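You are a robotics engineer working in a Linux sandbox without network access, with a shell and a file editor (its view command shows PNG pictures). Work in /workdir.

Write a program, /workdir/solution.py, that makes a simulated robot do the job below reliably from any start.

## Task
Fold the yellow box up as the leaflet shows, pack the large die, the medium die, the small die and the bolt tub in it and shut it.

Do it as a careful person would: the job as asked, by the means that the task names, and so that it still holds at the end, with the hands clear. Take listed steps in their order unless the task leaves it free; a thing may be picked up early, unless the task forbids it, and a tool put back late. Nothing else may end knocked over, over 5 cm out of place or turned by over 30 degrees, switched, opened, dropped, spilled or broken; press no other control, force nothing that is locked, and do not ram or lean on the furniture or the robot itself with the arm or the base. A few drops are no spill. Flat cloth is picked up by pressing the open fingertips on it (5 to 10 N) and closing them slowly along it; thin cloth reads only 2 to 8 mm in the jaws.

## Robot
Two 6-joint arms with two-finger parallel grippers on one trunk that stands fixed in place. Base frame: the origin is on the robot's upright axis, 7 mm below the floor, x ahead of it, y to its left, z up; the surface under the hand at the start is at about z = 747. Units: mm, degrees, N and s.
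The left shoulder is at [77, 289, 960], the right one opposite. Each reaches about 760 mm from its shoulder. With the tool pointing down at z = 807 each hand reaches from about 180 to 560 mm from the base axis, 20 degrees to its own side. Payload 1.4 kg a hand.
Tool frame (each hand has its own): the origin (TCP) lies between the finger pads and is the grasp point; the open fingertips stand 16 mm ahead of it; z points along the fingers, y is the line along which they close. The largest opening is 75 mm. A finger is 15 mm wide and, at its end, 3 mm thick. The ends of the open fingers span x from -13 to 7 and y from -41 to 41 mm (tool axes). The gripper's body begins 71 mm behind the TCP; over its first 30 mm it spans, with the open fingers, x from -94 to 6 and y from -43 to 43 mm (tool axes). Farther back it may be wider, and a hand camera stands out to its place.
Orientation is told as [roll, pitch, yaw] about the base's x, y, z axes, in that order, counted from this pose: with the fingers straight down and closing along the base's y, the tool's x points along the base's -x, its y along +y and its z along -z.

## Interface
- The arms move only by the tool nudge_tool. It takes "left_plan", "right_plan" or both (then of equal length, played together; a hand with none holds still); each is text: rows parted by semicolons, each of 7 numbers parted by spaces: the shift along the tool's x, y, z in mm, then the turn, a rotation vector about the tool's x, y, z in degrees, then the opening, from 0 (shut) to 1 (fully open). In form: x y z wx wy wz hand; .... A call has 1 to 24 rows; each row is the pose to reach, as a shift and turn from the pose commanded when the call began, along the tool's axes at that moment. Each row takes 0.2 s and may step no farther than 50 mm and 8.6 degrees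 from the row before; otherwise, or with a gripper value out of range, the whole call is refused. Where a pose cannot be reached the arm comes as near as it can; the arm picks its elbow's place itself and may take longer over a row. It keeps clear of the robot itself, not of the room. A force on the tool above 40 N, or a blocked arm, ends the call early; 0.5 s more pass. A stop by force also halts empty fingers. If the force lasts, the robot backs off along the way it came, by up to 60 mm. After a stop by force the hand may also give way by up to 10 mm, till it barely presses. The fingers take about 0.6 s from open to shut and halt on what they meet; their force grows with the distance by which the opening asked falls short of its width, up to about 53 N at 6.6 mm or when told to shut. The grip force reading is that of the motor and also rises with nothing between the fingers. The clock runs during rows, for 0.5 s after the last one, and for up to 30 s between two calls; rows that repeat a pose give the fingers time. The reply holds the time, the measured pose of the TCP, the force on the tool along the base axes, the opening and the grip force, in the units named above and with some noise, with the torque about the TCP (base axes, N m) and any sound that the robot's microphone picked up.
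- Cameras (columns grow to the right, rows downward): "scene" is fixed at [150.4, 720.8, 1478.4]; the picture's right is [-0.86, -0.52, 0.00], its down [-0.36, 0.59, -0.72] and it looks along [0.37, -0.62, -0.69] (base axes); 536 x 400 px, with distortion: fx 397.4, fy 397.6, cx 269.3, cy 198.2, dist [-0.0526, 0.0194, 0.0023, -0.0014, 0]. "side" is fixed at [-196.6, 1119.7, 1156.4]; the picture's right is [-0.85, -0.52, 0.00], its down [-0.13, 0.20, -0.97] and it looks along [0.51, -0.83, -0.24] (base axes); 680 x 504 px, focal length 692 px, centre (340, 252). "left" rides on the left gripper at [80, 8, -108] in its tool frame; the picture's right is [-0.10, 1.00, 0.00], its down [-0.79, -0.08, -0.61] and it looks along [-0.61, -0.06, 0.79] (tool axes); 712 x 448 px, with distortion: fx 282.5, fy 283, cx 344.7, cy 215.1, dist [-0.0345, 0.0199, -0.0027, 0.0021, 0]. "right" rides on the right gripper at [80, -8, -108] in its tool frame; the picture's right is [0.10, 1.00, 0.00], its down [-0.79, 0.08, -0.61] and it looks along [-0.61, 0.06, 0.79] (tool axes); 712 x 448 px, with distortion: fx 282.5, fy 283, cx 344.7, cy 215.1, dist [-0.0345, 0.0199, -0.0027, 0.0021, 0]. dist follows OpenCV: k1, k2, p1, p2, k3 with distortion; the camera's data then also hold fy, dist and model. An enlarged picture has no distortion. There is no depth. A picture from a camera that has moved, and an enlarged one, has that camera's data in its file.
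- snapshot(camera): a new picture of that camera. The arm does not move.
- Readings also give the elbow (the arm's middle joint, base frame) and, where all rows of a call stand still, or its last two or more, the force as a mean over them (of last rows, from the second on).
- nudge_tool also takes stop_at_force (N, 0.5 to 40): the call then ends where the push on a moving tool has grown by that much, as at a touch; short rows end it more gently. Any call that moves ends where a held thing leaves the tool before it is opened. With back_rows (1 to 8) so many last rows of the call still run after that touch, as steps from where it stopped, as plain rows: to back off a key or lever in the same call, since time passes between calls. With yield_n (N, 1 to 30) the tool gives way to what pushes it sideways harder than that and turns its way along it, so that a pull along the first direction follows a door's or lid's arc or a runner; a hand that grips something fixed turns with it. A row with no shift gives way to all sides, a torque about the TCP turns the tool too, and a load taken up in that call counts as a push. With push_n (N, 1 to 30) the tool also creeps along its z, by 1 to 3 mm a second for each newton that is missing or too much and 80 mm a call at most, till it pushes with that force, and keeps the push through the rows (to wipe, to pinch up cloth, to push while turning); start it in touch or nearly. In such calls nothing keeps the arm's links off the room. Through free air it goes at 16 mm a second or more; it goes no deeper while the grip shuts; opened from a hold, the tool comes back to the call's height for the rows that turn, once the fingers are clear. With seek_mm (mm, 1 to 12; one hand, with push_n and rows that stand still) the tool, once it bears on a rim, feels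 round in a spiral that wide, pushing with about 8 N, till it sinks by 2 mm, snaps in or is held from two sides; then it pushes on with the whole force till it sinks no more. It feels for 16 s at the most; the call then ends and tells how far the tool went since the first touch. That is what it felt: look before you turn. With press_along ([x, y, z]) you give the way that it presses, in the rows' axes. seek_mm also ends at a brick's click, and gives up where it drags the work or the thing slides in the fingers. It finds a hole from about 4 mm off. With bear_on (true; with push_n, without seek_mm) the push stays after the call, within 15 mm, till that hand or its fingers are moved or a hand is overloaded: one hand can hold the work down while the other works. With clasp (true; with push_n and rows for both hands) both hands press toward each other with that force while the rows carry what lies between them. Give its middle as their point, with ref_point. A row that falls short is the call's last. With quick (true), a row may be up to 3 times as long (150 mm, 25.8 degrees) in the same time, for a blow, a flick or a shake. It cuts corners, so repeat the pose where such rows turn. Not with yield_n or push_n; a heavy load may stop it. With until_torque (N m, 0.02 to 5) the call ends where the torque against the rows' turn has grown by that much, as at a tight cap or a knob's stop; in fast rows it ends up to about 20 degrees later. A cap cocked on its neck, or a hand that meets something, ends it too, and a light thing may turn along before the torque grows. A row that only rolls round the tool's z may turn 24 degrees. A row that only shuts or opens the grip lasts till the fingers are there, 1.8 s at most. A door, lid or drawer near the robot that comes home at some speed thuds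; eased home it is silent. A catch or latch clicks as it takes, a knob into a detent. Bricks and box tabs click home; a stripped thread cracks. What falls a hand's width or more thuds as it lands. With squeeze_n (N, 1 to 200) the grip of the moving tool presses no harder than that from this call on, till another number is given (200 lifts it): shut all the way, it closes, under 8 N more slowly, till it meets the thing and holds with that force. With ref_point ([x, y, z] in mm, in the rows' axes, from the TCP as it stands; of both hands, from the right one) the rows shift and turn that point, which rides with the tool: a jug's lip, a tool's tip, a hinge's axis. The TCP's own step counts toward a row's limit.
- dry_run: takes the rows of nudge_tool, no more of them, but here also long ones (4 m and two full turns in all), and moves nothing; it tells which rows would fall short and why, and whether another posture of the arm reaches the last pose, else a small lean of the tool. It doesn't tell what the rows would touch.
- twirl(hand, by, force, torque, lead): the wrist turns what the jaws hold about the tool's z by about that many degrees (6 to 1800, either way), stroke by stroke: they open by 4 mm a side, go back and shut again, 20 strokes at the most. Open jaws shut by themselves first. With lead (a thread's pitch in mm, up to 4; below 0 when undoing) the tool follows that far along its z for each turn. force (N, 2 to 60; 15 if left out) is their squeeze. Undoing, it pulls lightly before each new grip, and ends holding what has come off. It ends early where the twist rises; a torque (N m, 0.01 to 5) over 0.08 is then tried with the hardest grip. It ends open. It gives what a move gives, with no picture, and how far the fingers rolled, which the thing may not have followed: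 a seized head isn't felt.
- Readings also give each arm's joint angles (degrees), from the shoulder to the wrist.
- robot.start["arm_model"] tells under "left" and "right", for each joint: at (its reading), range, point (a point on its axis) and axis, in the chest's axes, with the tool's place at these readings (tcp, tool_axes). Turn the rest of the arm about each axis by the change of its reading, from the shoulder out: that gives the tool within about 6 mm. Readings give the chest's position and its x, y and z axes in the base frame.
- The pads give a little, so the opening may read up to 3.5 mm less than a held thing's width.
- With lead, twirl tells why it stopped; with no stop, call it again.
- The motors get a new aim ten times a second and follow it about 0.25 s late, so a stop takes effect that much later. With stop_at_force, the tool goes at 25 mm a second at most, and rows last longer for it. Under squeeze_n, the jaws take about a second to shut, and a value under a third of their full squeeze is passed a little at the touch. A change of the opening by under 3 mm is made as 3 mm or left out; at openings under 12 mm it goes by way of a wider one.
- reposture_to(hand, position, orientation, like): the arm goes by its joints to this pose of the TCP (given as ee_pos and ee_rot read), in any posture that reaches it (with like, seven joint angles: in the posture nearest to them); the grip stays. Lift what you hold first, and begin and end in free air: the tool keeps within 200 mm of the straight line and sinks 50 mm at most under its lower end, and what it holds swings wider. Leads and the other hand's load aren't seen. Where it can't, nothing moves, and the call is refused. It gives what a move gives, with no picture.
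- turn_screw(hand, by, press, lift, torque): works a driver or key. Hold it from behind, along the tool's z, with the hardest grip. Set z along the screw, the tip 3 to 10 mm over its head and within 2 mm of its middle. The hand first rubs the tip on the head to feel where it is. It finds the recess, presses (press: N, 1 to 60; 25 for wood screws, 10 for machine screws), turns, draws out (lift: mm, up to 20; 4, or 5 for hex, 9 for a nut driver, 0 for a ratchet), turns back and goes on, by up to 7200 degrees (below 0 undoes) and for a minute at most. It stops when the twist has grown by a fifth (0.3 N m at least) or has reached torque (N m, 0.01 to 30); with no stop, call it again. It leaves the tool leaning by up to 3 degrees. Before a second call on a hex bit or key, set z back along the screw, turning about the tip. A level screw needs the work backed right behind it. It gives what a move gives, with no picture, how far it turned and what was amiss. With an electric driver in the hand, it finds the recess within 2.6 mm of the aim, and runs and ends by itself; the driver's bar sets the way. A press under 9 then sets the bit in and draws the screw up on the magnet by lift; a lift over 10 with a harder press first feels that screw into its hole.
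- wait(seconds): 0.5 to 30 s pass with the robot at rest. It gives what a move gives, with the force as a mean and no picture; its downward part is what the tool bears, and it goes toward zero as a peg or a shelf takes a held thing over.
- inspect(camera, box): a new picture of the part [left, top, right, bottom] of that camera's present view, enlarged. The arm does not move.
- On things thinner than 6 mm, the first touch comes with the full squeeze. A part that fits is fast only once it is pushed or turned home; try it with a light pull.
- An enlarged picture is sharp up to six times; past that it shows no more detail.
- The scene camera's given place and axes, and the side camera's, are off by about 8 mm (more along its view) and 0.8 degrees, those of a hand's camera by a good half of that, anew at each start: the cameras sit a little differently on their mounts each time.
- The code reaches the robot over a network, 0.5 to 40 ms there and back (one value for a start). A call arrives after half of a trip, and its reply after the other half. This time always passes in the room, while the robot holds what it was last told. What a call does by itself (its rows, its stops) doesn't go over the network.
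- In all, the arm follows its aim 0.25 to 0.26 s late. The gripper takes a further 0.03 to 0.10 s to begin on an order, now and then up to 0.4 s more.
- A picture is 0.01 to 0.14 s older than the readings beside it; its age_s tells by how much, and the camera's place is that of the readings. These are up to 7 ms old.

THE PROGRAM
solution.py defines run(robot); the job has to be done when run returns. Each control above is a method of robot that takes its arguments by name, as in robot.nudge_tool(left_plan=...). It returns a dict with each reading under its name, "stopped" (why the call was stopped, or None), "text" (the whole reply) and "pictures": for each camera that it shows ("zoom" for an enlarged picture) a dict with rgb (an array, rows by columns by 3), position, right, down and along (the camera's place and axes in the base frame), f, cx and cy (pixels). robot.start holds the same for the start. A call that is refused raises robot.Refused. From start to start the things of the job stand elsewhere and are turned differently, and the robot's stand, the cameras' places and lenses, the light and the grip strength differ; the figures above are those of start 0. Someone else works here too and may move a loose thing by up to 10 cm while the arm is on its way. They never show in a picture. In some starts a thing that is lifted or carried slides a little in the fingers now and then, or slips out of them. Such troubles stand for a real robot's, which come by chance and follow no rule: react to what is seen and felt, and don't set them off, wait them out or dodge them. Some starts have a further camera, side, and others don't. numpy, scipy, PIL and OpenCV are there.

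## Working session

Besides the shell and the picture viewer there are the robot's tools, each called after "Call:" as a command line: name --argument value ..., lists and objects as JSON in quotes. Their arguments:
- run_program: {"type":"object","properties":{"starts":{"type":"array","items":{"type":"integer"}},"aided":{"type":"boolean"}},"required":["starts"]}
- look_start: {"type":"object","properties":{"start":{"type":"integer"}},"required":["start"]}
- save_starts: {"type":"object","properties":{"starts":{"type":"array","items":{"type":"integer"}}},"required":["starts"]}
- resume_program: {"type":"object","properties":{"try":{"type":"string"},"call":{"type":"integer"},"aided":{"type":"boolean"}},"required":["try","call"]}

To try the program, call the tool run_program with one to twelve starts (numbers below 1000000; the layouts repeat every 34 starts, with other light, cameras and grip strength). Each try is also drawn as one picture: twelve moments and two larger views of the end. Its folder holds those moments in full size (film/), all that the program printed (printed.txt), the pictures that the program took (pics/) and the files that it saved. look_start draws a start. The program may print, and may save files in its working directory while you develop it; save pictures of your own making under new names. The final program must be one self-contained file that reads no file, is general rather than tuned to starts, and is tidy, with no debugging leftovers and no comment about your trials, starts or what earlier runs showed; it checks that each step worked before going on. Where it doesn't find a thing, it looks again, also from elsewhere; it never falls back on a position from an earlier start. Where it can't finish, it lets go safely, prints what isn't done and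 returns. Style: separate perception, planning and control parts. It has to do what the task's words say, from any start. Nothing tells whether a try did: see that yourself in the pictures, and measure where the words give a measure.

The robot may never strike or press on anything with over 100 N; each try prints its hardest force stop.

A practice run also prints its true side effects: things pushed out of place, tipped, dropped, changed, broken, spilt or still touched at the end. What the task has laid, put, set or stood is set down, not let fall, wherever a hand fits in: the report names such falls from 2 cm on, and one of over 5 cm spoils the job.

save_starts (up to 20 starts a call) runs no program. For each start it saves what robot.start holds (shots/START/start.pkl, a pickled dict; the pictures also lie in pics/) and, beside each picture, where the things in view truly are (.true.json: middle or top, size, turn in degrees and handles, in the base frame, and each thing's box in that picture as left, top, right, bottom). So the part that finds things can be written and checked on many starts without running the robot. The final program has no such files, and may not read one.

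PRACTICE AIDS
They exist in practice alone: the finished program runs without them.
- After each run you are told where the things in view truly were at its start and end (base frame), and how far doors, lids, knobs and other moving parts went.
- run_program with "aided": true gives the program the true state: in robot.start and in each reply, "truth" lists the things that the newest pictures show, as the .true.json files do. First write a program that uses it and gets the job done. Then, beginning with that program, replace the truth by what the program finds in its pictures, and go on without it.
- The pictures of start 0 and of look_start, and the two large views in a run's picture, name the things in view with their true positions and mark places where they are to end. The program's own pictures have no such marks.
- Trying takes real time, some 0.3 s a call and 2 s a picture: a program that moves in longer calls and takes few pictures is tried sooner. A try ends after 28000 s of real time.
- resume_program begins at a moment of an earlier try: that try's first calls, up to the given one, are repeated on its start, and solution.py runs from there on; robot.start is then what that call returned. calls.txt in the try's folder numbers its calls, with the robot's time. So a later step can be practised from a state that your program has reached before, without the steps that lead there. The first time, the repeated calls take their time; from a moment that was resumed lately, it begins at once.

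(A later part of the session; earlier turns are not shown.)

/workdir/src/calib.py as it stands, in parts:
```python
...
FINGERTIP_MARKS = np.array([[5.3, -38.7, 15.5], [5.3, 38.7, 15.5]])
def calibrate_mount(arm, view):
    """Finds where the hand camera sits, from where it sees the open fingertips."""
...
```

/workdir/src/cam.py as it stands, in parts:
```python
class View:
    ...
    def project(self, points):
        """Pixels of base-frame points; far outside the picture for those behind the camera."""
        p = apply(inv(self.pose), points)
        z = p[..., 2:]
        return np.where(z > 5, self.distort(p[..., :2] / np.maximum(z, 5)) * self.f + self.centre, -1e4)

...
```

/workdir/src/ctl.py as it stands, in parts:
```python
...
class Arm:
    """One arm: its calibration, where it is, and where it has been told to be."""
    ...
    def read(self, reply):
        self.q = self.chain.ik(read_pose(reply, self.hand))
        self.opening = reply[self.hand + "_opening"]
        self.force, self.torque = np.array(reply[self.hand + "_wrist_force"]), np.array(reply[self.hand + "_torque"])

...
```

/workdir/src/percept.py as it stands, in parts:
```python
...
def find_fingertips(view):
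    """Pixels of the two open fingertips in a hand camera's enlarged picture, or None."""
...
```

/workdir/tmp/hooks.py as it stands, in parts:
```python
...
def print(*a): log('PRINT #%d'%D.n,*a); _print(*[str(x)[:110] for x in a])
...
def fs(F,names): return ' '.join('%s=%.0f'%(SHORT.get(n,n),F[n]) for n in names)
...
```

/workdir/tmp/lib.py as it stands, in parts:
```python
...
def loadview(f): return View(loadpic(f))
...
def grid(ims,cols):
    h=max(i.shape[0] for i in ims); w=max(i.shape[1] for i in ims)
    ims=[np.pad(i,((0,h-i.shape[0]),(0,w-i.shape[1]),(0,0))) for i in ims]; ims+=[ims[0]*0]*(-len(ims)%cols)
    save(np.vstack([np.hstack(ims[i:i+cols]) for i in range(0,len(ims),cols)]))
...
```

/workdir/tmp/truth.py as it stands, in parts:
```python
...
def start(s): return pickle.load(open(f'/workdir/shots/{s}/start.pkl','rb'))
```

```bash
cd /workdir && cat src/bench.py src/folding.py src/job.py
```

```text
class Eyes:
    """Takes pictures, with each camera where the calibration puts it and the arms masked."""

    def __init__(self, rig):
        self.rig = rig
        self.fixed = {name: picture for name, picture in rig.robot.start["pictures"].items() if name in ("scene", "side")}
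        self.corrections = dict.fromkeys(sorted(self.fixed), np.eye(4))

    def masked(self, view):
        for arm in self.rig.arms:
            centres, radii = arm_balls(arm, arm.q, arm.opening)
            view.hide(centres, radii + 8)
        return view

    def from_hand(self, arm):
        view = View(self.rig.robot.snapshot(camera=arm.hand)["pictures"][arm.hand])
        arm.q = arm.chain.ik(view.pose @ inv(arm.stated_mount))
        view.pose, view.spread = arm.pose @ arm.mount, np.repeat([0.4, 1.5], 3)
        return self.masked(view)

    def from_room(self, camera, points=None):
        """A fixed camera's view, enlarged round the points if some are given."""
        if points is None:
            view = View(self.rig.robot.snapshot(camera=camera)["pictures"][camera])
        else:
            whole = View(self.fixed[camera])
            whole.pose = self.corrections[camera] @ whole.pose
            pixels, size = whole.project(points), np.array([whole.width, whole.height])
            corners = np.r_[np.clip(pixels.min(0) - 14, 0, size - 60), np.clip(pixels.max(0) + 14, 60, size)]
            view = View(self.rig.robot.inspect(camera=camera, box=[int(v) for v in corners])["pictures"]["zoom"])
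        view.pose = self.corrections[camera] @ view.pose
        return self.masked(view)


class Bench:
    """The robot with what it knows of the room and the box: it looks, and takes the hands about without collisions."""

    def __init__(self, robot):
        self.rig = Rig(robot)
        self.eyes = Eyes(self.rig)
        self.room = self.box = None
        self.rests, self.pinning = {}, None

    def other(self, arm):
        return self.rig.right if arm is self.rig.left else self.rig.left

    def travel(self, arm, goal, width=None, carried=0.0):
        """Takes a hand through free air to a pose."""
        grip = arm.grip if width is None else width / JAWS
        rows, lack = route(self.room, self.box, arm, self.other(arm), goal, max(arm.opening, grip * JAWS), carried)
        if lack > 14:
            raise Hindered(f"the {arm.hand} hand has no free way")
        grips = np.linspace(arm.grip, grip, len(rows) + 1)[1:]
        self.rig.play({arm: [(q, g, np.zeros(6)) for q, g in zip(rows, grips)]}, **({} if carried else {"squeeze_n": 200}))
        if not arm.anchored:
            self.rig.anchor(arm, rows[-1])

    def park(self, arm):
        if gap(arm.aim, self.rests[arm.hand])[0] > 30:
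            self.travel(arm, self.rests[arm.hand], JAWS)

    def make_way(self, arm, poses):
        """Parks the other arm if it is in the way of these poses."""
        other, poses = self.other(arm), np.concatenate([poses, above(poses, 70)])
        if arm_clearance(other, other.q_aim, other.opening, arm, arm.angles(poses), JAWS) < 110:
            self.park(other)

    def pin(self, arm, T, force=22.0):
        """Presses the box to the table with shut fingers."""
        self.make_way(arm, T[None])
        self.travel(arm, T @ pose(p=(0, 0, -60)), 0)
        self.rig.go({arm: T @ pose(p=(0, 0, -12))}, 120)
        self.rig.settle(arm, tolerance=3)
        self.pinning = arm
        self.rig.go({arm: [T, Step(T, force=(0, 0, -force))]}, 25)

    def unpin(self):
        if self.pinning:
            arm, self.pinning = self.pinning, None
            self.rig.go({arm: [arm.aim, above(arm.aim, 8), above(arm.aim, 8) @ pose(p=(0, 0, -60))]}, 120)

    def let_go(self):
        """Opens the jaws a little and lifts both hands clear of whatever they touch."""
        for arm in sorted(self.rig.arms, key=lambda arm: arm is self.pinning):
            grip = min(arm.opening + 16, JAWS) / JAWS
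            end = raised(arm, arm.pose, max(tip_of(arm.pose)[2] + 20, self.room.level + 80))
            self.rig.play({arm: [(q, grip, np.zeros(6)) for q in [arm.q] * 3 + list(np.linspace(arm.q, end, 7))]}, squeeze_n=200)
        self.pinning = None

    def observe(self, arms=(), loose=None):
        """Finds the box's place and folds anew; if these hands and the scene camera show too little, looks from elsewhere."""
        loose = loose or {}
        views = [self.eyes.from_hand(arm) for arm in arms]
        for camera in self.eyes.corrections:
            views.append(self.eyes.from_room(camera, self.box.points()))
        self.box, doubt = track_box(self.box, views, loose)
        return views

    def survey(self):
        """Finds the flat blank, calibrates the arms and the cameras on it, and maps the table."""
        rig, eyes = self.rig, self.eyes
        scene = eyes.masked(View(eyes.fixed["scene"]))
        self.box = fit_box(Box(search_blank(scene, ROUGH_LEVEL)[0]), [scene], (12, 8, 5, 4), 20, {})[0]
        self.room = map_room([scene], self.box)
        places = [np.array(eyes.fixed[camera]["position"]) for camera in eyes.corrections]
        for arm in rig.arms:
            rig.anchor(arm)
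            self.rests[arm.hand] = resting_pose(self.room, self.box, arm, places)
        sightings, views = [], []
        for arm in rig.arms:
            self.park(self.other(arm))
            mounted = False
            for q in spread_out(lookouts(self.room, self.box, arm, self.other(arm), self.box.points()[::23]), 7, arm.q):
                self.travel(arm, arm.chain.fk(q), JAWS)
                if not mounted:
                    mounted = calibrate_mount(arm, View(rig.robot.inspect(camera=arm.hand, box=FINGERTIP_WINDOW)["pictures"]["zoom"]))
                view = eyes.from_hand(arm)
                if locate_camera(view, self.box, [4.0, 25.0]):
                    views.append(view)
                    sightings.append((arm, arm.q, inv(self.box.pose) @ view.pose))
                    self.box = Box(calibrate_arms(sightings, self.box.pose)[0])
            if sum(sighting[0] is arm for sighting in sightings) < 3:
                raise GiveUp(f"the {arm.hand} hand's camera does not find the flat box")
        self.park(rig.right)
        for view, sighting in zip(views, sightings):
            view.pose = self.box.pose @ sighting[2]
        for camera in list(eyes.corrections):
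            view = eyes.from_room(camera, self.box.points())
            stated = view.pose
            if locate_camera(view, self.box, [1.0, 8.0]):
                eyes.corrections[camera] = view.pose @ inv(stated)
                views.append(eyes.from_room(camera))
            else:
                del eyes.corrections[camera]
        self.room = map_room(views, self.box)
        return views
PRESS = 24.0


def span(length, foothold, angle, lean):
    """Jaw width that holds a panel at an angle while the inner fingertip stands at the foothold inside its crease."""
    if angle <= 90 + lean:
        return foothold * cosd(lean) + length * cosd(angle - lean) + CARD / 2
    return foothold * cosd(lean) - (foothold * sind(lean) * sind(angle - 90 - lean) - CARD / 2) / cosd(angle - 90 - lean)


def bend(bench, way, goal, most_lean=35.0):
    """Bends a panel up with one hand: one fingertip pins the card inside the crease, the other draws the rim up and over."""
    rig, arm, hinge = bench.rig, way.arm, way.hinge.on(bench.box)
    length, angle = LENGTHS[hinge.name], max(bench.box.folds[hinge.name], 0)
    rim, rise = length * cosd(angle) + CARD / 2, length * sind(angle)
    flat = rise < 4
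    foothold = min(20 if flat else FOOTHOLDS[hinge.name], JAWS - rim - 8)
    width = min(JAWS, foothold + rim + (7 if flat else 12))

    def stand(lean, width, height=CARD / 2, press=PRESS, **more):
        return hinge.step((-foothold, height), lean, width, -1, (0, -press), **more)

    def inner_share():
        force = hinge.frame[:3, :3].T @ arm.force
        return 0.5 + (hinge.frame[:3, 1] @ arm.torque * 1000 + TIP[2] * force[0]) / max(force[2], 8) / arm.opening

    lean, low = (-7, width * sind(7) - CARD / 2) if flat else (np.interp(angle, [5, 20, 60, 90], [-1, 1, 2, 15]), -1)
    bench.travel(arm, stand(lean, width, rise + 30).T, width)
    rig.go({arm: stand(lean, width, low + max(10, rise + 5), 0)}, 120)
    rig.settle(arm, tolerance=2, rounds=2)
    rig.go({arm: [stand(lean, width, low + 8, 0), stand(lean, width, low - 1, 0, speed=25),
                  stand(lean, width, low, bearing=1 if flat else -1, speed=25)]}, 70)
    for lean in np.arange(-5, 2, 0.7) if flat else ():
        rig.go({arm: stand(lean, width, bearing=0)})
        if inner_share() > 0.4:
            break
    rig.go({arm: [stand(lean - 0.3, width - less, jaws=max(0, foothold + rim - 14), bearing=-0.3) for less in (2, 4, 6, 7, 7, 7)]},
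           squeeze_n=13)
    bite, least, path = max(CARD / 2, length * sind(angle - lean) - foothold * sind(lean)), 0, []
    for lean in np.linspace(lean, most_lean, 8)[1:]:
        lifted = (bite + foothold * sind(lean)) / length
        least = max(0, span(length, foothold, min(goal, 160), lean))
        width = max(least, span(length, foothold, lean + (np.degrees(np.arcsin(lifted)) if lifted < 0.85 else 90), lean))
        path.append(stand(lean, width, jaws=max(least - 4 * (lifted < 0.7), width - 10)))
    if lifted > 0.7:
        path += [stand(lean, narrower) for narrower in np.linspace(width, least, 6)[1:]]
    rig.go({arm: path}, 60)
    reached = goal if lifted > 0.7 else lean + np.degrees(np.arcsin(lifted))
    if reached > 160 and arm.opening < least + 5:
        rig.go({arm: [stand(20, 18), stand(6, 18, bearing=0), stand(6, 18, bearing=0), stand(25, 18)]}, 70)
        lean = 25
    easing = [stand(lean, wider, press=press, jaws=wider + 3)
              for wider, press in zip(np.linspace(arm.opening, 72, 6), np.linspace(PRESS, 0, 6))]
    rig.go({arm: easing + [stand(lean, JAWS, 20, 0), stand(0, JAWS, length + 15, 0)]}, 90, squeeze_n=200)
    bench.box = bench.box.folded({hinge.name: max(angle, springs_back_to(reached))})
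    ears = {name: (-70, 30) for name in carried_by(hinge.name) if "ear" in name and reached > 120}
    bench.observe([arm], {hinge.name: (angle - 10, 110), **ears})


def turn_ear(bench, way, name):
    """Takes an ear by its faces and turns it in against its wall."""
    rig, arm, box = bench.rig, way.arm, bench.box
    start, side = box.folds[name], box.folds[PANELS[name][0]]
    heading = start + way.lead

    def grip(angle):
        return box.pose @ ear_grip(name, np.interp(angle, [start, start + 50], [side, 89]), angle, heading, way.flip)

    width = 30 + way.lead / 3
    bench.travel(arm, above(grip(start), 36), width)
    rig.settle(arm, tolerance=2)
    rig.go({arm: grip(start)}, 50)
    rig.go({arm: [Step(grip(heading), 4), Step(grip(heading), 0), grip(heading), grip(heading)]}, 40, squeeze_n=20)
    rest = max(heading, min(way.goal, springs_back_to(way.goal) + 16))
    rig.go({arm: [grip(angle) for angle in np.linspace(heading, way.goal, 14)[1:]]}, 100)
    rig.go({arm: [grip(angle) for angle in np.linspace(way.goal, rest, 6)[1:]]
            + [Step(grip(rest), wider) for wider in (10, 20, 30)] + [above(grip(rest), 45)]}, 90, squeeze_n=200)
    bench.box = box.folded({name: springs_back_to(way.goal)})
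    bench.observe([arm], {name: (start - 20, 115)})


def on_inner_wall(front, roll, along=35.0):
    """A place on the inner wall's outer face, seen from the front wall's crease."""
    return WALL * ray(front) + 6.8 * ray(front + roll / 2) + along * ray(front + roll) - 2.5 * ray(front + roll + 90)


def roll_front(bench, way):
    """One fingertip raises the front wall and rolls the inner wall over the ears, while the other backs the front wall."""
    rig, arm, hinge, folds = bench.rig, way.arm, way.hinge.on(bench.box), bench.box.folds
    front, roll = folds["front"], folds["top"] + folds["inner"]
    touch = on_inner_wall(front, roll, 39)
    bench.travel(arm, hinge.hand(touch + [25, 50], -40), 0)
    rig.go({arm: hinge.hand(touch + [22, 0], -40)}, 80)
    rig.settle(arm, tolerance=2)
    stages = [(25, roll + 25, -40, 0, (-2, 1)), (48, roll + 35, -40, 30, (-2, 0)), (70, 72, -40, 44, (-2, -1)),
              (85, 85, -32, 44, (-2, -3)), (89, 110, -10, 43, (-1, -5)), (90, 140, 0, 38, (0, -5))]
    rig.go({arm: [hinge.hand(touch, -40)] + [hinge.step(on_inner_wall(a, max(b, roll)), lean, width, -1, force)
                                             for a, b, lean, width, force in stages if a > front]}, 45)
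    bench.note("rolled", arm)
    rig.go({arm: [hinge.step((-3.4, 10), 0, width) for width in (30, 16, 8, 0, 0)]}, 30)
    bench.note("pinched", arm)
    rig.go({arm: [hinge.step((-3.4, 10), lean, 0, force=(0, -down)) for lean, down in ((-15, 5), (0, 15), (10, 20))]}, 40)
    bench.note("rocked", arm)
    rig.go({arm: [hinge.step((-3.4, 10), 0, width) for width in (9, 13, 30, 30)] + [hinge.step((-3.4, 70), 0, 30)]}, 60)
    bench.note("released", arm)
    rig.go({arm: [hinge.step((-6, 70), 0, 0), hinge.step((-6, 60), 0, 0)]}, 40)
    rig.settle(arm)
    rig.go({arm: [hinge.step((-6, 50), 0, 0, force=(0, -down)) for down in (5, 18, 30, 30)]}, 20)
    bench.note("pressed", arm)
    rig.go({arm: [hinge.step((-6, 52), 0, 0), hinge.step((-6, 80), 0, 0)]}, 60)
    bench.box = bench.box.folded(dict.fromkeys(("front", "top", "inner", "near_side", "far_side", "near_front_ear", "far_front_ear"), 90))
    bench.observe([arm], {"front": (20, 92), "inner": (0, 110)})


def lift_lid(bench, way, goal=62.0):
    """Takes the flap by its faces and lifts the lid and the back wall off the table."""
    rig, arm, box = bench.rig, way.arm, bench.box
    start, rest = box.folds["back"], springs_back_to(goal)
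    bench.travel(arm, flap_grip(way.hinge, box, start, 60), 30)
    rig.settle(arm, tolerance=2)
    rig.go({arm: flap_grip(way.hinge, box, start)}, 50)
    rig.set_grip({arm: 0}, squeeze_n=25)
    rig.go({arm: [flap_grip(way.hinge, box, back) for back in np.linspace(start, goal, 8)[1:]]}, 80)
    bench.note("lifted", arm)
    rig.go({arm: [flap_grip(way.hinge, box, back) for back in np.linspace(goal, rest, 4)[1:]]
            + [Step(flap_grip(way.hinge, box, rest), width) for width in (10, 20, 30)] + [flap_grip(way.hinge, box, rest, 70)]},
           80, squeeze_n=200)
    bench.box = box.folded({"back": rest - 8})
    bench.observe([arm], {"back": (0, 60), "lid": (-15, 45), "flap": (20, 90)})


def push_lid_up(bench, way):
    """Shut fingers under the lid push it up till the back wall stands."""
    rig, arm, hinge = bench.rig, way.arm, way.hinge.on(bench.box)
    back, lid = bench.box.folds["back"], bench.box.folds["lid"]
    end = under_lid(back, lid, LID)
    touch = under_lid(back, lid, 108)
    outside = np.array([end[0] + 30, touch[1] - 6])
    bench.travel(arm, hinge.hand(outside + [10, 50], -40), 0)
    arc = [hinge.hand(under_lid(angle, lid + 25 * share, 108), -40) for share in np.linspace(0, 1, 8) for angle in [back + share * (92 - back)]]
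    rig.go({arm: [hinge.hand(outside, -40)] + arc}, 70)
    bench.note("pushed", arm)
    rig.go({arm: arc[:1:-1] + [hinge.hand(under_lid(40, 0, LID + 25), -40)]}, 90)
    bench.box = bench.box.folded({"back": 45})
    bench.observe([arm], {"back": (10, 80), "lid": (-15, 45)})


def relocate(bench, way, target):
    """Carries the box by a wall, or draws the flat blank along under the fingertips."""
    rig, arm, start = bench.rig, way.arm, bench.box.pose
    hold, hover = way.keys
    bench.make_way(arm, np.array([start @ hold, target @ hold]))
    bench.travel(arm, start @ hover, way.opening)
    rig.settle(arm, tolerance=2)
    rig.go({arm: start @ hold}, 60)
    stops = [blend(start, target, share) @ hold for share in np.linspace(0, 1, 5)]
    if way.grips:
        rig.set_grip({arm: 0}, squeeze_n=28)
        rig.go({arm: [above(T, 7) for T in stops]}, 70, squeeze_n=200)
        rig.settle(arm, tolerance=3)
    else:
        pull = unit(target[:3, 3] - start[:3, 3]) * 3.5
        rig.go({arm: [Step(stops[0], force=(0, 0, -8), speed=25)] + [Step(T, force=pull - [0, 0, 8]) for T in stops[1:]]}, 50)
    bench.box = bench.box.moved(target)
    rig.go({arm: [Step(stops[-1], speed=30)] + [Step(stops[-1], way.opening)] * 3 + [target @ hover]}, 80)
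    bench.observe([arm])
COST_LIMITS = (7, 15, 40)


class Task:
    """One step of the job: whether it is done, the plans by which it can be done, and the move that does it."""

    def __init__(self, label, done, plans, act, tries):
        self.label, self.done, self.plans, self.act, self.tries = label, done, plans, act, tries


def folding_stages(bench):
    """The leaflet's steps in their order; the tasks within a stage may be done in any order."""
    arms, rig = bench.rig.arms, bench.rig

    def crease(name, goal, enough):
        return Task(name, lambda folds: folds[name] > enough, lambda folds: [[bending(arms, name)]],
                    lambda way: bend(bench, way, goal), 7)

    def ear(name, enough):
        return Task(name, lambda folds: folds[name] > enough, lambda folds: ear_plans(arms, name, folds[name]),
                    lambda way: turn_ear(bench, way, name), 4)

    return [
        [crease("near_side", 150, 77), crease("far_side", 150, 77)],
        [ear("near_front_ear", 78), ear("far_front_ear", 78), ear("near_back_ear", 84), ear("far_back_ear", 84)],
        [crease("top", 80, 19)],
        [Task("front", lambda folds: folds["front"] > 84 and folds["top"] + folds["inner"] > 170,
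              lambda folds: [[front_rolling(rig.right)]], lambda way: roll_front(bench, way), 1)],
        [crease("near_wing", 180, 90), crease("far_wing", 180, 90), crease("flap", 108, 50)],
        [Task("lid", lambda folds: folds["back"] > 14, lambda folds: [[lid_lifting(arms)]], lambda way: lift_lid(bench, way), 2)],
        [Task("back", lambda folds: folds["back"] > 34, lambda folds: [[lid_pushing(rig.left)]], lambda way: push_lid_up(bench, way), 2)],
    ]


def perform(bench, task, way, pin):
    """Does one move, with the other hand pinning the box or out of the way."""
    helper = bench.other(way.arm)
    task.tries -= 1
    if pin is None:
        bench.make_way(way.arm, bench.box.pose @ way.keys)
    else:
        bench.pin(helper, bench.box.pose @ pin)
        bench.observe()
    task.act(way)
    bench.unpin()


def advance(bench, tasks, later):
    """Does the easiest of the tasks, or first takes the box to where one is in reach."""
    room, box, arms = bench.room, bench.box, bench.rig.arms
    plans = [task.plans(box.folds) for task in tasks]
    options = [best_start(room, box, task_plans, arms) for task_plans in plans]
    task, (way, pin, cost) = min(zip(tasks, options), key=lambda option: option[1][2])
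    for limit in COST_LIMITS:
        if cost < limit:
            return perform(bench, task, way, pin)
        berth = best_berth(room, box, arms, plans, [task.plans(box.folds) for task in later], limit)
        if berth:
            return relocate(bench, berth[1], berth[0])
    raise GiveUp(f"the {task.label} is out of reach")


def work_through(bench, stages):
    """Goes on with the first stage that the cameras show to be unfinished, till none is."""
    for _ in range(90):
        left = [tasks for tasks in ([task for task in stage if not task.done(bench.box.folds)] for stage in stages) if tasks]
        if not left:
            return
        for task in left[0]:
            if not task.tries:
                raise GiveUp(f"the {task.label} does not fold")
        try:
            advance(bench, left[0], sum(left[1:], []))
        except Hindered as trouble:
            print("Trying again:", trouble)
            bench.let_go()
            bench.observe()
    raise GiveUp("the box does not stay where it is put")


def run(robot):
    bench = Bench(robot)
    try:
        bench.survey()
        work_through(bench, folding_stages(bench))
    except GiveUp as trouble:
        print("Not done:", trouble)
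```

```bash
cd /workdir && cat tmp/mk.py tmp/hooks.py tmp/keep_close.py tmp/lib.py; cat tmp/mock.py | head -80
```

```text
"""mk.py [final] [run=NNN call=N] [STOP=label CHEAT=0 NOTES=0] [extra=file]: builds solution.py from src (+ dev hooks)."""
import sys,pickle,base64,glob,os
os.chdir('/workdir'); o=dict(a.split('=') for a in sys.argv[1:] if '=' in a)
s='\n\n'.join(open(f'src/{p}.py').read() for p in open('src/ORDER').read().split())
if 'final' not in sys.argv:
    blob=None
    if 'run' in o: blob=base64.b64encode(pickle.load(open(glob.glob(f'runs/{o["run"]}_*/dev.pkl')[0],'rb'))['states'][int(o['call'])])
    s+='\n\nBLOB=%r\nSTOP=%r\nCHEAT=%s\nNOTES=%s\n'%(blob,o.get('STOP'),o.get('CHEAT',1),o.get('NOTES',1))+open('tmp/hooks.py').read()
    if 'extra' in o: s+=open('tmp/'+o['extra']).read()
compile(s,'s','exec'); open('solution.py','w').write(s); print(len(s.splitlines()),'lines')
# ---------------- dev hooks
import pickle,copy,time,base64,zlib,traceback
np.set_printoptions(precision=1,suppress=True,linewidth=200)
TN={'left side':'near_side','right side':'far_side','left front ear':'near_front_ear','left back ear':'near_back_ear','right front ear':'far_front_ear','right back ear':'far_back_ear','front wall':'front','wall top':'top','inner wall':'inner','back wall':'back','lid':'lid','left lid wing':'near_wing','right lid wing':'far_wing','lid flap':'flap'}
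SHORT={'near_side':'ns','far_side':'fs','near_front_ear':'nfe','near_back_ear':'nbe','far_front_ear':'ffe','far_back_ear':'fbe','near_wing':'nw','far_wing':'fw'}
class D: n=0; t=0; truth={}; fresh=set(); M=np.eye(4); out=[]; obs=[]; states={}; calls=[]; t0=time.time(); pics=0
def log(*a): D.out.append(' '.join(str(x) for x in a)); open('dev.txt','w').write('\n'.join(D.out)+'\n')
_print=print
def print(*a): log('PRINT #%d'%D.n,*a); _print(*[str(x)[:110] for x in a])
class Rec:
    def __init__(s,robot): s.r=robot; s.start=robot.start; s.Refused=robot.Refused; s.take(robot.start)
    def take(s,r):
        for t in r.get('truth',[]): n=t['name'].replace('yellow box ',''); n=TN.get(n,n); D.truth[n]=t; D.fresh.add(n)
        D.t=r.get('t',D.t)
    def __getattr__(s,n):
        f=getattr(s.r,n)
        def g(**k):
            D.n+=1; r=f(**k)
            if r.get('pictures'):
                s.take(r)
                for p in r['pictures'].values(): p['number']=D.pics; D.pics+=1
            D.t=r.get('t',D.t); D.calls.append((D.n,n,{k:v for k,v in r.items() if k not in('pictures','text')}))
            if r.get('heard') or r.get('stopped'): log('   [%d]'%D.n,r.get('heard') or '',(r.get('stopped') or '')[:70])
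            return r
        return g
_vi=View.__init__
def _vinit(s,p): _vi(s,p); s.number=p.get('number')
View.__init__=_vinit
def vdata(v): return dict(number=v.number,pose=v.pose.copy(),spread=v.spread,hidden=zlib.compress(v.hidden.tobytes()))
def true_box():
    b=D.truth['yellow box']; c=b['centre']
    B=D.M@level_pose(c[0],c[1],0,b['yaw']); B[2,3]=D.level
    return Box(B,{n:t['now'] for n,t in D.truth.items() if 'now' in t and n in PANELS})
def wrap(owner,name):
    def deco(f):
        old=getattr(owner,name) if owner else globals()[name]
        new=lambda *a,**k:f(old,*a,**k)
        setattr(owner,name,new) if owner else globals().__setitem__(name,new)
    return deco
def fs(F,names): return ' '.join('%s=%.0f'%(SHORT.get(n,n),F[n]) for n in names)
@wrap(None,'track_box')
def _(old,box,views,loose):
    rec=dict(n=D.n,pose=box.pose,folds=box.folds,loose=loose,views=[vdata(v) for v in views]); D.obs.append(rec)
    b,doubt=old(box,views,loose); s='  see#%d (%.0f,%.0f,%.0f) %s agree %.2f/%d'%(D.n,*b.pose[:2,3],yaw_of(b.pose),fs(b.folds,loose),*agreement(b,views))
    if gap(b.pose,box.pose)[0]>4 or gap(b.pose,box.pose)[1]>2: s+=' moved %.0f/%.0f'%gap(b.pose,box.pose)
    if D.truth:
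        t=true_box(); rec.update(true_pose=t.pose,true_folds=t.folds,fresh=set(D.fresh))
        bad=[n for n in NAMES[1:] if n in D.fresh and abs(t.folds[n]-b.folds[n])>4]
        if bad: s+=' TRUE '+fs(t.folds,bad)+' SEEN '+fs(b.folds,bad)
        if CHEAT: b=b.folded({n:t.folds[n] for n in bad})
        if 'yellow box' in D.fresh and (gap(t.pose,b.pose)[0]>3.5 or gap(t.pose,b.pose)[1]>1.5):
            s+=' POSE OFF %.1f/%.1f'%gap(t.pose,b.pose)
            if CHEAT: b=b.moved(t.pose)
        if D.truth['yellow box'].get('tilt'): s+=' tilt %s'%D.truth['yellow box']['tilt']
    log(s); return b,doubt
@wrap(Bench,'observe')
def _(old,self,*a,**k): D.fresh.clear(); return old(self,*a,**k)
def _note(self,tag,arm):
    s='   %s#%d tip %s dev %s op %.1f'%(tag,D.n,tip_of(inv(self.box.pose)@arm.pose),tip_of(inv(self.box.pose)@arm.pose)-tip_of(inv(self.box.pose)@arm.aim),arm.opening)
    if D.truth and NOTES:
        D.fresh.clear(); self.eyes.from_room(list(self.eyes.corrections)[-1],self.box.points()); F=true_box().folds
        s+=' '+fs(F,[n for n in NAMES if n in D.fresh and abs(F[n]-self.box.folds[n])>2])
    log(s)
Bench.note=_note
@wrap(None,'calibrate_arms')
def _(old,*a): r=old(*a); D.res=r[1]; return r
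@wrap(None,'calibrate_mount')
def _(old,arm,v): r=old(arm,v); log('mount',arm.hand,r,arm.mount[:3,3]-arm.stated_mount[:3,3]); return r
def checkpoint(b):
    room=dict(b.room.__dict__,field=None,items=[i.__dict__ for i in b.room.items])
    D.states[D.n]=zlib.compress(pickle.dumps(dict(arms=[dict(a.__dict__,chain=None) for a in b.rig.arms],room=room,box=(b.box.pose,b.box.folds),rests=b.rests,corr=b.eyes.corrections,M=D.M,truth=D.truth,start=D.start,n=D.n)))
if 'Item' not in globals():
    class Item: pass
@wrap(Bench,'survey')
def _(old,b):
    if STATE:
        for a,d in zip(b.rig.arms,STATE['arms']): d.pop('chain'); a.__dict__.update(d)
        b.room=Room.__new__(Room); b.room.__dict__.update(STATE['room']); its=[]
        for d in b.room.items: i=Item.__new__(Item); i.__dict__.update(d); its.append(i)
        b.room.place_items(its); b.box=Box(*STATE['box']); b.rests=STATE['rests']; b.eyes.corrections=STATE['corr']; D.M=STATE['M']; D.level=b.room.level
        b.observe(); return
    views=old(b); D.level=b.room.level
    D.obs.append(dict(survey=[vdata(v) for v in views],pose=b.box.pose,truth=copy.deepcopy(D.truth)))
    log('survey #%d t=%.0f wall %.0f'%(D.n,D.t,time.time()-D.t0),len(D.res),'rms',np.sqrt(((D.res*[1.5,1.5,1.5,.35,.35,.35])**2).mean(0)),list(b.eyes.corrections),b.box.pose[:3,3],'%.0f'%yaw_of(b.box.pose))
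    if D.truth:
        t=true_box(); D.M=b.box.pose@inv(t.pose); log('  frame off',b.box.pose[:3,3]-D.truth['yellow box']['centre']+[0,0,1.5])
        if not b.room.items:
            its=[]
            for n in('large die','medium die','small die','bolt tub'):
                if n in D.truth: i=Item.__new__(Item); i.place=apply(D.M,D.truth[n]['centre'])[:2]; i.radius=23; i.height=33; its.append(i)
            b.room.place_items(its)
@wrap(None,'advance')
def _(old,b,tasks,later):
    checkpoint(b)
    if any(t.label==STOP for t in tasks): raise GiveUp('dev stop')
    return old(b,tasks,later)
@wrap(None,'perform')
def _(old,b,task,way,pin):
    h=getattr(way,'hinge',None)
    log('#%d t=%.0f/%.0f %s %s'%(D.n,D.t,time.time()-D.t0,task.label,way.arm.hand[0]),(h.along,h.flip,h.slant) if h else (way.flip,way.lead,way.goal),'' if pin is None else 'pin %s tilt %.0f'%(tip_of(pin)[:2],np.degrees(np.arccos(-pin[2,2]))))
    return old(b,task,way,pin)
@wrap(None,'relocate')
def _(old,b,way,T): log('#%d t=%.0f %s %s to (%.0f,%.0f,%.0f)'%(D.n,D.t,'carry' if way.grips else 'drag',way.arm.hand[0],*T[:2,3],yaw_of(T))); return old(b,way,T)
@wrap(None,'run')
def _(old,robot):
    global STATE
    R=Rec(robot); STATE=BLOB and pickle.loads(zlib.decompress(base64.b64decode(BLOB)))
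    if STATE:
        R.start=copy.deepcopy(STATE['start']); D.n=STATE['n']; D.truth=STATE['truth'] if CHEAT else {}
        for p in R.start['pictures'].values(): p['rgb']=np.zeros(p['rgb'],np.uint8)
    D.start=dict(R.start,pictures={c:dict(p,rgb=p['rgb'].shape) for c,p in R.start['pictures'].items()})
    try: old(R)
    except Exception: log(traceback.format_exc()[-900:]); _print('CRASH',traceback.format_exc()[-300:])
    finally:
        log('END #%d t=%.0f wall %.0f'%(D.n,D.t,time.time()-D.t0)); pickle.dump(dict(obs=D.obs,states=D.states,calls=D.calls,M=D.M),open('dev.pkl','wb'))
exec_f1
def pack(a,name,D,h,at):
    rig=X.rig; B=KEEP['B']
    for again in range(3):
        p=apply(KEEP['M'],ITEMS[name]); p[2]=B[2,3]+11; g=apply(B,(*at,14))
        paths=poses_of(ATTITUDES[:,None],np.array([p,p+[0,0,90],g+[0,0,90],g]))
        k,c=choose(a,paths,D+14,TILTS/20+10*abs(ATTITUDES[:,2,1]),raised(),balls_now(other_of(a))); T=paths[k]
        travel(a,T[0],D+24,100); rig.go({a:pose(p=(0,0,35))@T[0]},120); rig.settle(a,tolerance=2); see(None,'right'); old=ITEMS[name]
        ITEMS.update({n:X.T[n]['centre'] for n in ITEMS if n in X.T})
        if np.linalg.norm(np.array(old)-ITEMS[name])<3: break
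    rig.go({a:T[0]},50); rig.set_grip({a:0},squeeze_n=20)
    rig.go({a:[T[1],T[2],pose(p=(0,0,50))@T[3]]},120); rig.settle(a,tolerance=2); rig.go({a:[T[3],Step(T[3],force=(0,0,-3))]},40)
    rig.go({a:[Step(T[3],D+12)]*3+[T[2]]},80,squeeze_n=200)
ITEMS={'large die':(606,-165,748),'medium die':(403,-212,746),'small die':(490,-215,745),'bolt tub':(366,-135,747)}
def chain(b,l,s,phi=0,r=None):
    p=48.1*un(b)[0]+s*un(b+l)[0]
    return p-1.5*un(b+l)[1] if r is None else p+r*un(b+l+phi)[0]-1.5*un(b+l+phi)[1]
def run(robot):
    rig,a,Rr=begin(robot)
    try:
        B,F=see('start'); HIDE.update(n for n in F if n not in('flap','lid','back')); f=1
        H=hinge_frame(B,'back',0); Hf=hinge_frame(B,'front',0)
        def P(p,lean=-40,force=(0,0)): return Step(hand_at(H,p,lean,f,(0,-2,16)),0,force=H[:3,:3]@[force[0],0,force[1]])
        C=lambda y,z,push=0:Step(hand_at(Hf,(-y-71.5,z-1.5),-40,-1),0,force=B[:3,1]*push)
        rig.go({a:[P((-110,200),-30),P((-40,240),-40),P((70,220),-40),P((85,70),-40)]},100)
        rig.go({a:[P(chain(b,42,25)) for b in(46,60,75,92)]},50); pic('90 '+st(a),(0,0,40),150,'side')
        rig.go({a:[P(chain(90,l,s),-35) for l,s in((50,35),(58,55),(64,80),(66,95))]},50); rig.settle(a,tolerance=2); pic('66 '+st(a),(0,0,40),150,'side')
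        print('clear',clearance(arm_balls(Rr,Rr.angles(C(-48,72).T),0),balls_now(a)))
        travel(Rr,C(-100,96).T,0,96); rig.settle(Rr,tolerance=2)
        rig.go({Rr:[C(-78,86),C(-64,77,1.5),C(-50,73,2)]},30); pic('tucked '+st(Rr),(0,0,40),150,'side')
        rig.go({a:P(chain(90,80,95),-35,(0,-1)),Rr:C(-58,58,2)},20); pic('down '+st(a),(0,0,40),150,'side')
        rig.go({Rr:[C(-80,65),C(-130,100)]},50)
        rig.go({a:[P(chain(90,90,100),-35,(0,-2)),P(chain(90,92,100),-35,(0,-8))]},30); pic('92 '+st(a),(0,0,40),150,'side')
        rig.go({a:[P(chain(90,l,100),-35) for l in(90,70,50,20)]},50); pic('off '+st(a),(0,0,40),150,'side')
        X.R.wait(seconds=30); pic('later',(0,0,40),150,'side')
    finally: X.R.save()
import json,pickle,glob,os,sys,time
from PIL import Image
for _f in open('/workdir/src/ORDER').read().split():
    exec(compile(open(f'/workdir/src/{_f}.py').read(),f'/workdir/src/{_f}.py','exec'))
sys.path.insert(0,'/workdir/tmp')
from truth import truth,start
from mont import mont
np.set_printoptions(precision=1,suppress=True,linewidth=200)
def loadpic(f):
    d=json.load(open(f[:-4]+'.json')); d['rgb']=np.array(Image.open(f).convert('RGB')); return d
def loadview(f): return View(loadpic(f))
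def save(a,f='/workdir/tmp/m.png'): Image.fromarray(a).save(f)
def grid(ims,cols):
    h=max(i.shape[0] for i in ims); w=max(i.shape[1] for i in ims)
    ims=[np.pad(i,((0,h-i.shape[0]),(0,w-i.shape[1]),(0,0))) for i in ims]; ims+=[ims[0]*0]*(-len(ims)%cols)
    save(np.vstack([np.hstack(ims[i:i+cols]) for i in range(0,len(ims),cols)]))
class Fake:
    def __init__(s,st): s.start=st
def draw_room(room,v,tag='',boxes=()):
    g=np.dstack([Room.CELLS,np.full(Room.CELLS.shape[:2],room.level)]); p=v.project(g)
    o=(sample(v.rgb,p)*v.inside(p)[...,None]).astype(np.uint8)
    o[room.heights>0]=o[room.heights>0]//2+np.uint8([120,0,0])
    o[(room.inset>0)&(room.inset<7)]=(0,255,255)
    for b in boxes:
        c=room.cells_of(apply(b.pose,RIM_POINT[RIM_BEYOND<0])[:,:2]); o[c]=(0,255,0)
    o=np.ascontiguousarray(o[::-1,::-1][10:,10:-30]); cv2.putText(o,str(tag),(3,18),0,.6,(255,255,0),2); return o
def draw_fit(v,box,w=None):
    o=v.rgb.copy(); o[v.hidden>0]=o[v.hidden>0]//2+np.uint8([0,0,50]); e=Edges(v,box,NAMES,3.)
    for p,f,off,b in zip(v.project(e.points),e.found,e.offset,e.backed): cv2.circle(o,tuple(np.rint(p).astype(int).tolist()),1,(0,255,0) if f and abs(off)<1.2 else (0,0,255) if b else (255,0,0),-1)
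    return o if w is None else cv2.resize(o,(w,w*o.shape[0]//o.shape[1]),interpolation=cv2.INTER_AREA)
# smoke test: kinematic robot, start pictures only
import sys,os; os.chdir('/tmp'); sys.path.insert(0,'/workdir/tmp')
from truth import start,truth
exec(open('/workdir/solution.py').read())
class Mock:
    Refused=ValueError
    def __init__(s,n): s.start=start(n); s.r={k:v for k,v in s.start.items() if k not in('pictures','truth')}; s.r['stopped']=None; s.T={h:read_pose(s.r,h) for h in('left','right')}; s.m={h:inv(s.T[h])@View(s.start['pictures'][h]).pose for h in s.T}
    def put(s,h,T): s.T[h]=T; s.r[h+'_ee_pos']=T[:3,3]; s.r[h+'_ee_rot']=Rotation.from_matrix(T[:3,:3]@TOOL_DOWN).as_euler('xyz',degrees=True)
    def nudge_tool(s,**k):
        for h in s.T:
            if h+'_plan' in k: rows=k[h+'_plan'].split(';'); v=np.array(rows[-1].split(),float); s.put(h,s.T[h]@nudged(np.r_[v[3:6],v[:3]])); s.r[h+'_opening']=v[6]*75+.01
        s.r['t']+=.2*len(rows)+.5; return dict(s.r)
    def reposture_to(s,hand,position,orientation): s.put(hand,read_pose({hand+'_ee_pos':position,hand+'_ee_rot':orientation},hand)); return dict(s.r)
    def snapshot(s,camera):
        p=dict(s.start['pictures'][camera])
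        if camera in s.T: C=s.T[camera]@s.m[camera]; p.update(position=C[:3,3],right=C[:3,0],down=C[:3,1],along=C[:3,2])
        return dict(s.r,pictures={camera:p})
    def inspect(s,camera,box): return dict(s.r,pictures={'zoom':s.snapshot(camera)['pictures'][camera]})
    def wait(s,seconds): return dict(s.r)
locate_camera=lambda *a:True
_mr=map_room; map_room=lambda v,b:_mr(v[-2:][:1],b)
_tb=track_box
def track_box(b,v,l):
    if len(D.obs)<3: _tb(b,v,l)
    return b,dict.fromkeys(NAMES,0)
agreement=lambda *a:(1,999)
run(Mock(int(sys.argv[1]))); _print('\n'.join(D.out[-int(sys.argv[2]):]))
```

```bash
cd /workdir && cat runs/099_start21/dev.txt | cut -c1-200 | grep -v '^mount' | head -70; ls runs/099_start21/pics | head -12; cat tmp/truth.py; cat tmp/mont.py
```

```text
survey #47 t=70 wall 69 14 rms [1.4 0.9 1.7 0.2 0.2 0.2] ['scene', 'side'] [417.1  98.4 744.1] 10
  frame off [-13.9  -2.6  -1.4]
#47 t=70/69 near_side l (0, -1, 10) 
  see#63 (417,98,10) ns=18 agree 0.97/907
#63 t=97/95 near_side l (0, -1, 10) 
  see#74 (417,98,10) ns=30 agree 0.97/886
#74 t=115/115 near_side l (0, -1, 10) 
  see#85 (417,98,10) ns=-42 nfe=-35 nbe=-40 agree 0.76/718 TRUE ns=55 nfe=0 nbe=0 SEEN ns=-42 nfe=-35 nbe=-40
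#85 t=134/138 near_side l (0, -1, 10) 
  see#96 (417,98,10) ns=-60 nfe=-40 nbe=-35 agree 0.77/706 TRUE ns=73 nfe=-1 nbe=-1 SEEN ns=-60 nfe=-40 nbe=-35
#96 t=154/162 near_side l (0, -1, 10) 
  see#107 (417,98,10) ns=-57 nfe=-32 nbe=-36 agree 0.77/719 TRUE ns=78 nfe=-1 nbe=-1 SEEN ns=-57 nfe=-32 nbe=-36
#107 t=175/184 far_side l (40, 1, -10) 
  see#123 (417,99,10) fs=17 agree 0.87/905
#123 t=202/212 far_side l (40, 1, -10) 
  see#135 (416,99,10) fs=27 agree 0.87/886
#135 t=223/233 far_side l (40, 1, -10) 
  see#145 (415,99,10) fs=34 agree 0.87/887
#145 t=242/254 far_side l (40, 1, -10) 
  see#157 (415,99,10) fs=67 ffe=-0 fbe=-1 agree 0.85/827
#157 t=263/280 far_side l (40, 1, -10) 
  see#169 (414,99,10) fs=76 ffe=-1 fbe=-0 agree 0.86/811
#169 t=285/303 far_side l (40, 1, -10) 
  see#181 (414,100,10) fs=79 ffe=-1 fbe=-1 agree 0.87/818
#181 t=306/327 far_back_ear l (1, 0, 168.0) pin [ -55. -152.] tilt 0
  see#187 (414,99,10)  agree 0.78/487
  see#200 (414,99,10) fbe=84 agree 0.83/693
#201 t=350/391 far_side l (40, 1, -10) 
  see#215 (411,99,11) fs=79 ffe=-1 fbe=29 agree 0.84/762 TRUE fbe=85 SEEN fbe=29
#215 t=379/422 near_front_ear r (-1, 24, 168.0) pin [ 55. 225.] tilt 0
  see#224 (411,99,10)  agree 0.83/586
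  see#234 (411,99,11) nfe=94 agree 0.85/722 TRUE nfe=88 SEEN nfe=94
#235 t=419/473 near_back_ear l (-1, 24, 168.0) pin [   0. -152.] tilt 10
  see#240 (411,99,11)  agree 0.84/499 TRUE nfe=88 SEEN nfe=93
  see#249 (410,99,11) nbe=87 agree 0.88/579
#250 t=447/513 near_side l (40, -1, 0) 
  see#262 (413,99,11) ns=-61 nfe=-60 nbe=-49 agree 0.75/610 TRUE ns=79 nfe=88 nbe=88 SEEN ns=-61 nfe=-60 nbe=-49
#262 t=471/539 far_back_ear l (1, 0, 168.0) pin [ -55. -152.] tilt 0
  see#268 (413,99,11)  agree 0.85/498
  see#278 (413,99,11) fbe=91 agree 0.87/705
#279 t=507 carry l to (385,120,-20)
  see#293 (386,118,-20)  agree 0.86/734
#293 t=532/616 far_front_ear l (1, 0, 168.0) pin [ -55. -152.] tilt 30
PRINT #295 Trying again: ["right hand out of reach, approached as far as the arm can: row 24 (row 24: the arm would meet the robot's body; short by 7.0 mm and 1.0 degrees)"]
: old(R)
         ~~~^^^
  File "solution.py", line 1744, in run
    work_through(bench, folding_stages(bench))
    ~~~~~~~~~~~~^^^^^^^^^^^^^^^^^^^^^^^^^^^^^^
  File "solution.py", line 1735, in work_through
    bench.let_go()
    ~~~~~~~~~~~~^^
  File "solution.py", line 1440, in let_go
    self.rig.play({arm: [(q, grip, np.zeros(6)) for q in [arm.q] * 3 + list(np.linspace(arm.q, end, 7))]}, squeeze_n=200)
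    ~~~~~~~~~~~~~^^^^^^^^^^^^^^^^^^^^^^^^^^^^^^^^^^^^^^^^^^^^^^^^^^^^^^^^^^^^^^^^^^^^^^^^^^^^^^^^^^^^^^^^^^^^^^^^^^^^^^^^
  File "solution.py", line 1331, in play
    return self.send(rows, **options)
           ~~~~~~~~~^^^^^^^^^^^^^^^^^
  File "solution.py", line 1296, in send
    raise Hindered(stopped + str(short))
<run_path>.Hindered: ["right hand out of reach, approached as far as the arm can: row 1 (row 1: the arm would meet the robot's body; short by 9.0 mm and 2.0 degrees)"]

END #297 t=546 wall 625
000_left.json
000_left.png
000_right.json
000_right.png
000_scene.json
000_scene.png
000_side.json
000_side.png
006_zoom.json
006_zoom.png
007_left.json
007_left.png
import json,glob,numpy as np,pickle
def truth(s):
    T={}
    for f in glob.glob(f'/workdir/shots/{s}/pics/*.true.json'):
        for t in json.load(open(f))['things']: T[t['name']]=t
    return T
def start(s): return pickle.load(open(f'/workdir/shots/{s}/start.pkl','rb'))
import sys
from PIL import Image, ImageDraw
import os
def mont(files,out,cols=2,w=None):
    ims=[Image.open(f).convert('RGB') for f in files]
    if w: ims=[i.resize((w,int(i.height*w/i.width)),Image.LANCZOS) for i in ims]
    W=max(i.width for i in ims); H=max(i.height for i in ims)
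    rows=(len(ims)+cols-1)//cols
    M=Image.new('RGB',(W*cols,H*rows))
    for k,i in enumerate(ims):
        ImageDraw.Draw(i).text((3,3),os.path.basename(files[k]),fill=(255,0,255))
        M.paste(i,((k%cols)*W,(k//cols)*H))
    M.save(out)
if __name__=='__main__':
    mont(sys.argv[3:],'/workdir/tmp/m.png',int(sys.argv[1]),int(sys.argv[2]) or None)
```

```bash
cd /workdir && grep mount runs/099_start2*/dev.txt | cut -c1-100 | awk 'NR%4==1'; cat > tmp/d1.py <<'E'
exec(open('/workdir/tmp/lib.py').read())
ims=[]
for r,s in(('099_start21',21),('099_start26',26)):
    st=start(s); fs=sorted(glob.glob(f'runs/{r}/pics/*_zoom.png'))
    for f in fs[:14]:
        nxt=glob.glob(f'runs/{r}/pics/{int(os.path.basename(f)[:3])+1:03d}_*.png')[0]; h=nxt.split('_')[-1][:-4]
        if h not in('left','right'): continue
        v=loadview(f); t=find_fingertips(v); a=Arm(st,h)
        v.pose=a.mount; e=v.project(FINGERTIP_MARKS)
        print(f[-24:],h,v.rgb.shape,None if t is None else t.ravel(),e.ravel(),calibrate_mount(a,v),a.mount[:3,3]-a.stated_mount[:3,3])
        o=v.rgb.copy()
        for p in e: cv2.circle(o,tuple(np.rint(p).astype(int).tolist()),4,(255,0,0),1)
        for p in (t if t is not None else []): cv2.circle(o,tuple(np.rint(p).astype(int).tolist()),4,(0,255,0),1)
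        ims.append(cv2.resize(o,None,fx=.6,fy=.6))
grid(ims[::4][:6],3)
E
python3 tmp/d1.py | awk 'NR%2==1'
```

```text
runs/099_start21/dev.txt:mount left True [-4.6 -3.2 -1.4]
runs/099_start21/dev.txt:mount right False [0. 0. 0.]
runs/099_start26/dev.txt:mount left False [0. 0. 0.]
runs/099_start26/dev.txt:mount left False [0. 0. 0.]
runs/099_start26/dev.txt:mount right False [0. 0. 0.]
runs/099_start26/dev.txt:mount right False [0. 0. 0.]
tart21/pics/006_zoom.png left (449, 712, 3) [132.9 124.5 605.4  83.5] [119.7 153.5 585.4 115.1] True [-4.6 -3.2 -1.4]
tart21/pics/032_zoom.png right (449, 712, 3) [ 2.7 59.5  2.7 59.5] [114.6 108.  586.4 148.4] False [0. 0. 0.]
tart21/pics/039_zoom.png right (449, 712, 3) [49.4 -0.5 49.4 -0.5] [114.6 108.  586.4 148.4] False [0. 0. 0.]
tart21/pics/046_zoom.png right (449, 712, 3) [120.9 101.5 120.9 101.5] [114.6 108.  586.4 148.4] False [0. 0. 0.]Traceback (most recent call last):
  File "/workdir/tmp/d1.py", line 6, in <module>
    nxt=glob.glob(f'runs/{r}/pics/{int(os.path.basename(f)[:3])+1:03d}_*.png')[0]; h=nxt.split('_')[-1][:-4]
        ~~~~~~~~~~~~~~~~~~~~~~~~~~~~~~~~~~~~~~~~~~~~~~~~~~~~~~~~~~~~~~~~~~~~~~^^^
IndexError: list index out of range
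```

View /workdir/tmp/m.png

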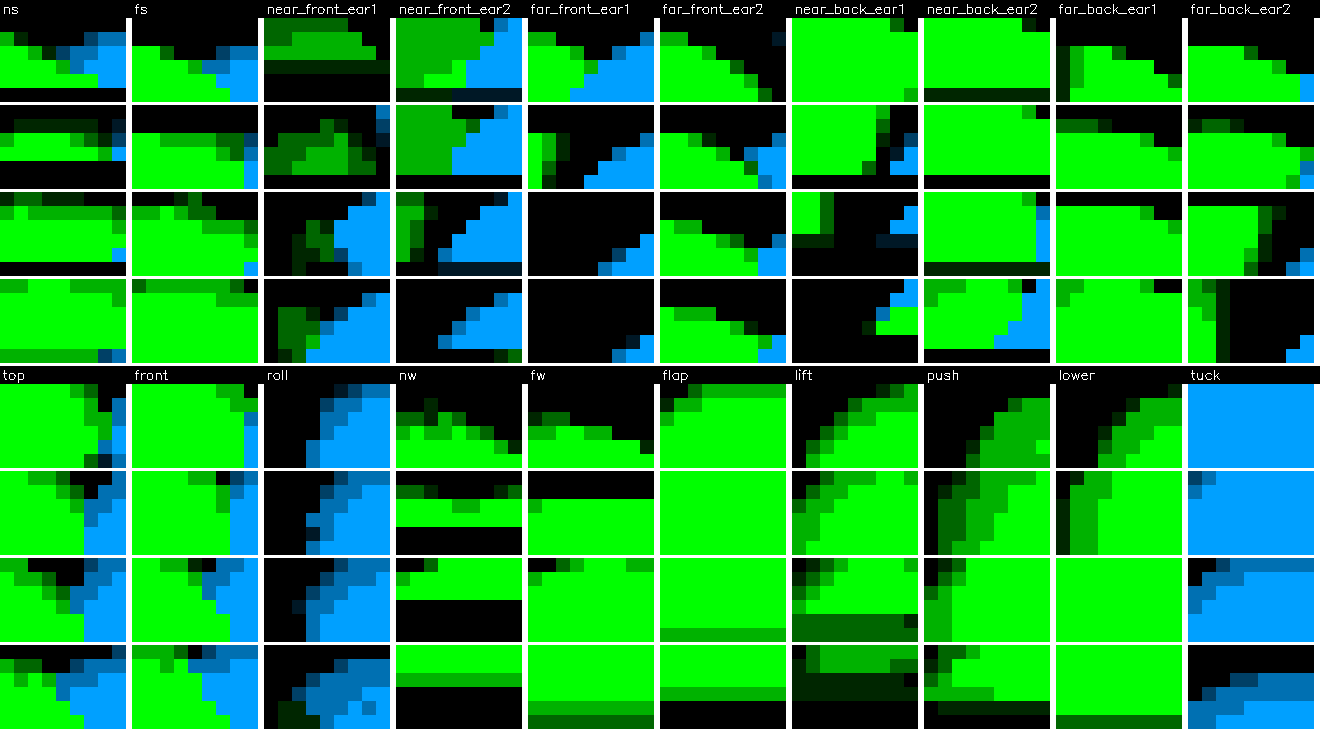

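```bash
cd /workdir && sed -i "s/        nxt=glob.glob(\(.*\))\[0\]; h=/        nxt=(glob.glob(\1)+['_x.png'])[0]; h=/" tmp/d1.py && python3 tmp/d1.py | awk 'NR%4==1' | cut -c1-150
```

```text
tart21/pics/006_zoom.png left (449, 712, 3) [132.9 124.5 605.4  83.5] [119.7 153.5 585.4 115.1] True [-4.6 -3.2 -1.4]
tart21/pics/039_zoom.png right (449, 712, 3) [49.4 -0.5 49.4 -0.5] [114.6 108.  586.4 148.4] False [0. 0. 0.]
tart26/pics/006_zoom.png left (449, 712, 3) [582.7 100.5 582.7 100.5] [114.5 153.8 580.  114.7] False [0. 0. 0.]
tart26/pics/021_zoom.png left (449, 712, 3) [ 1.8 59.5  1.8 59.5] [114.5 153.8 580.  114.7] False [0. 0. 0.]
tart26/pics/037_zoom.png right (449, 712, 3) [119.2 132.5 119.2 132.5] [110.6 106.9 583.1 147.3] False [0. 0. 0.]
tart26/pics/051_zoom.png right (449, 712, 3) [119.2 132.5 119.2 132.5] [110.6 106.9 583.1 147.3] False [0. 0. 0.]
```

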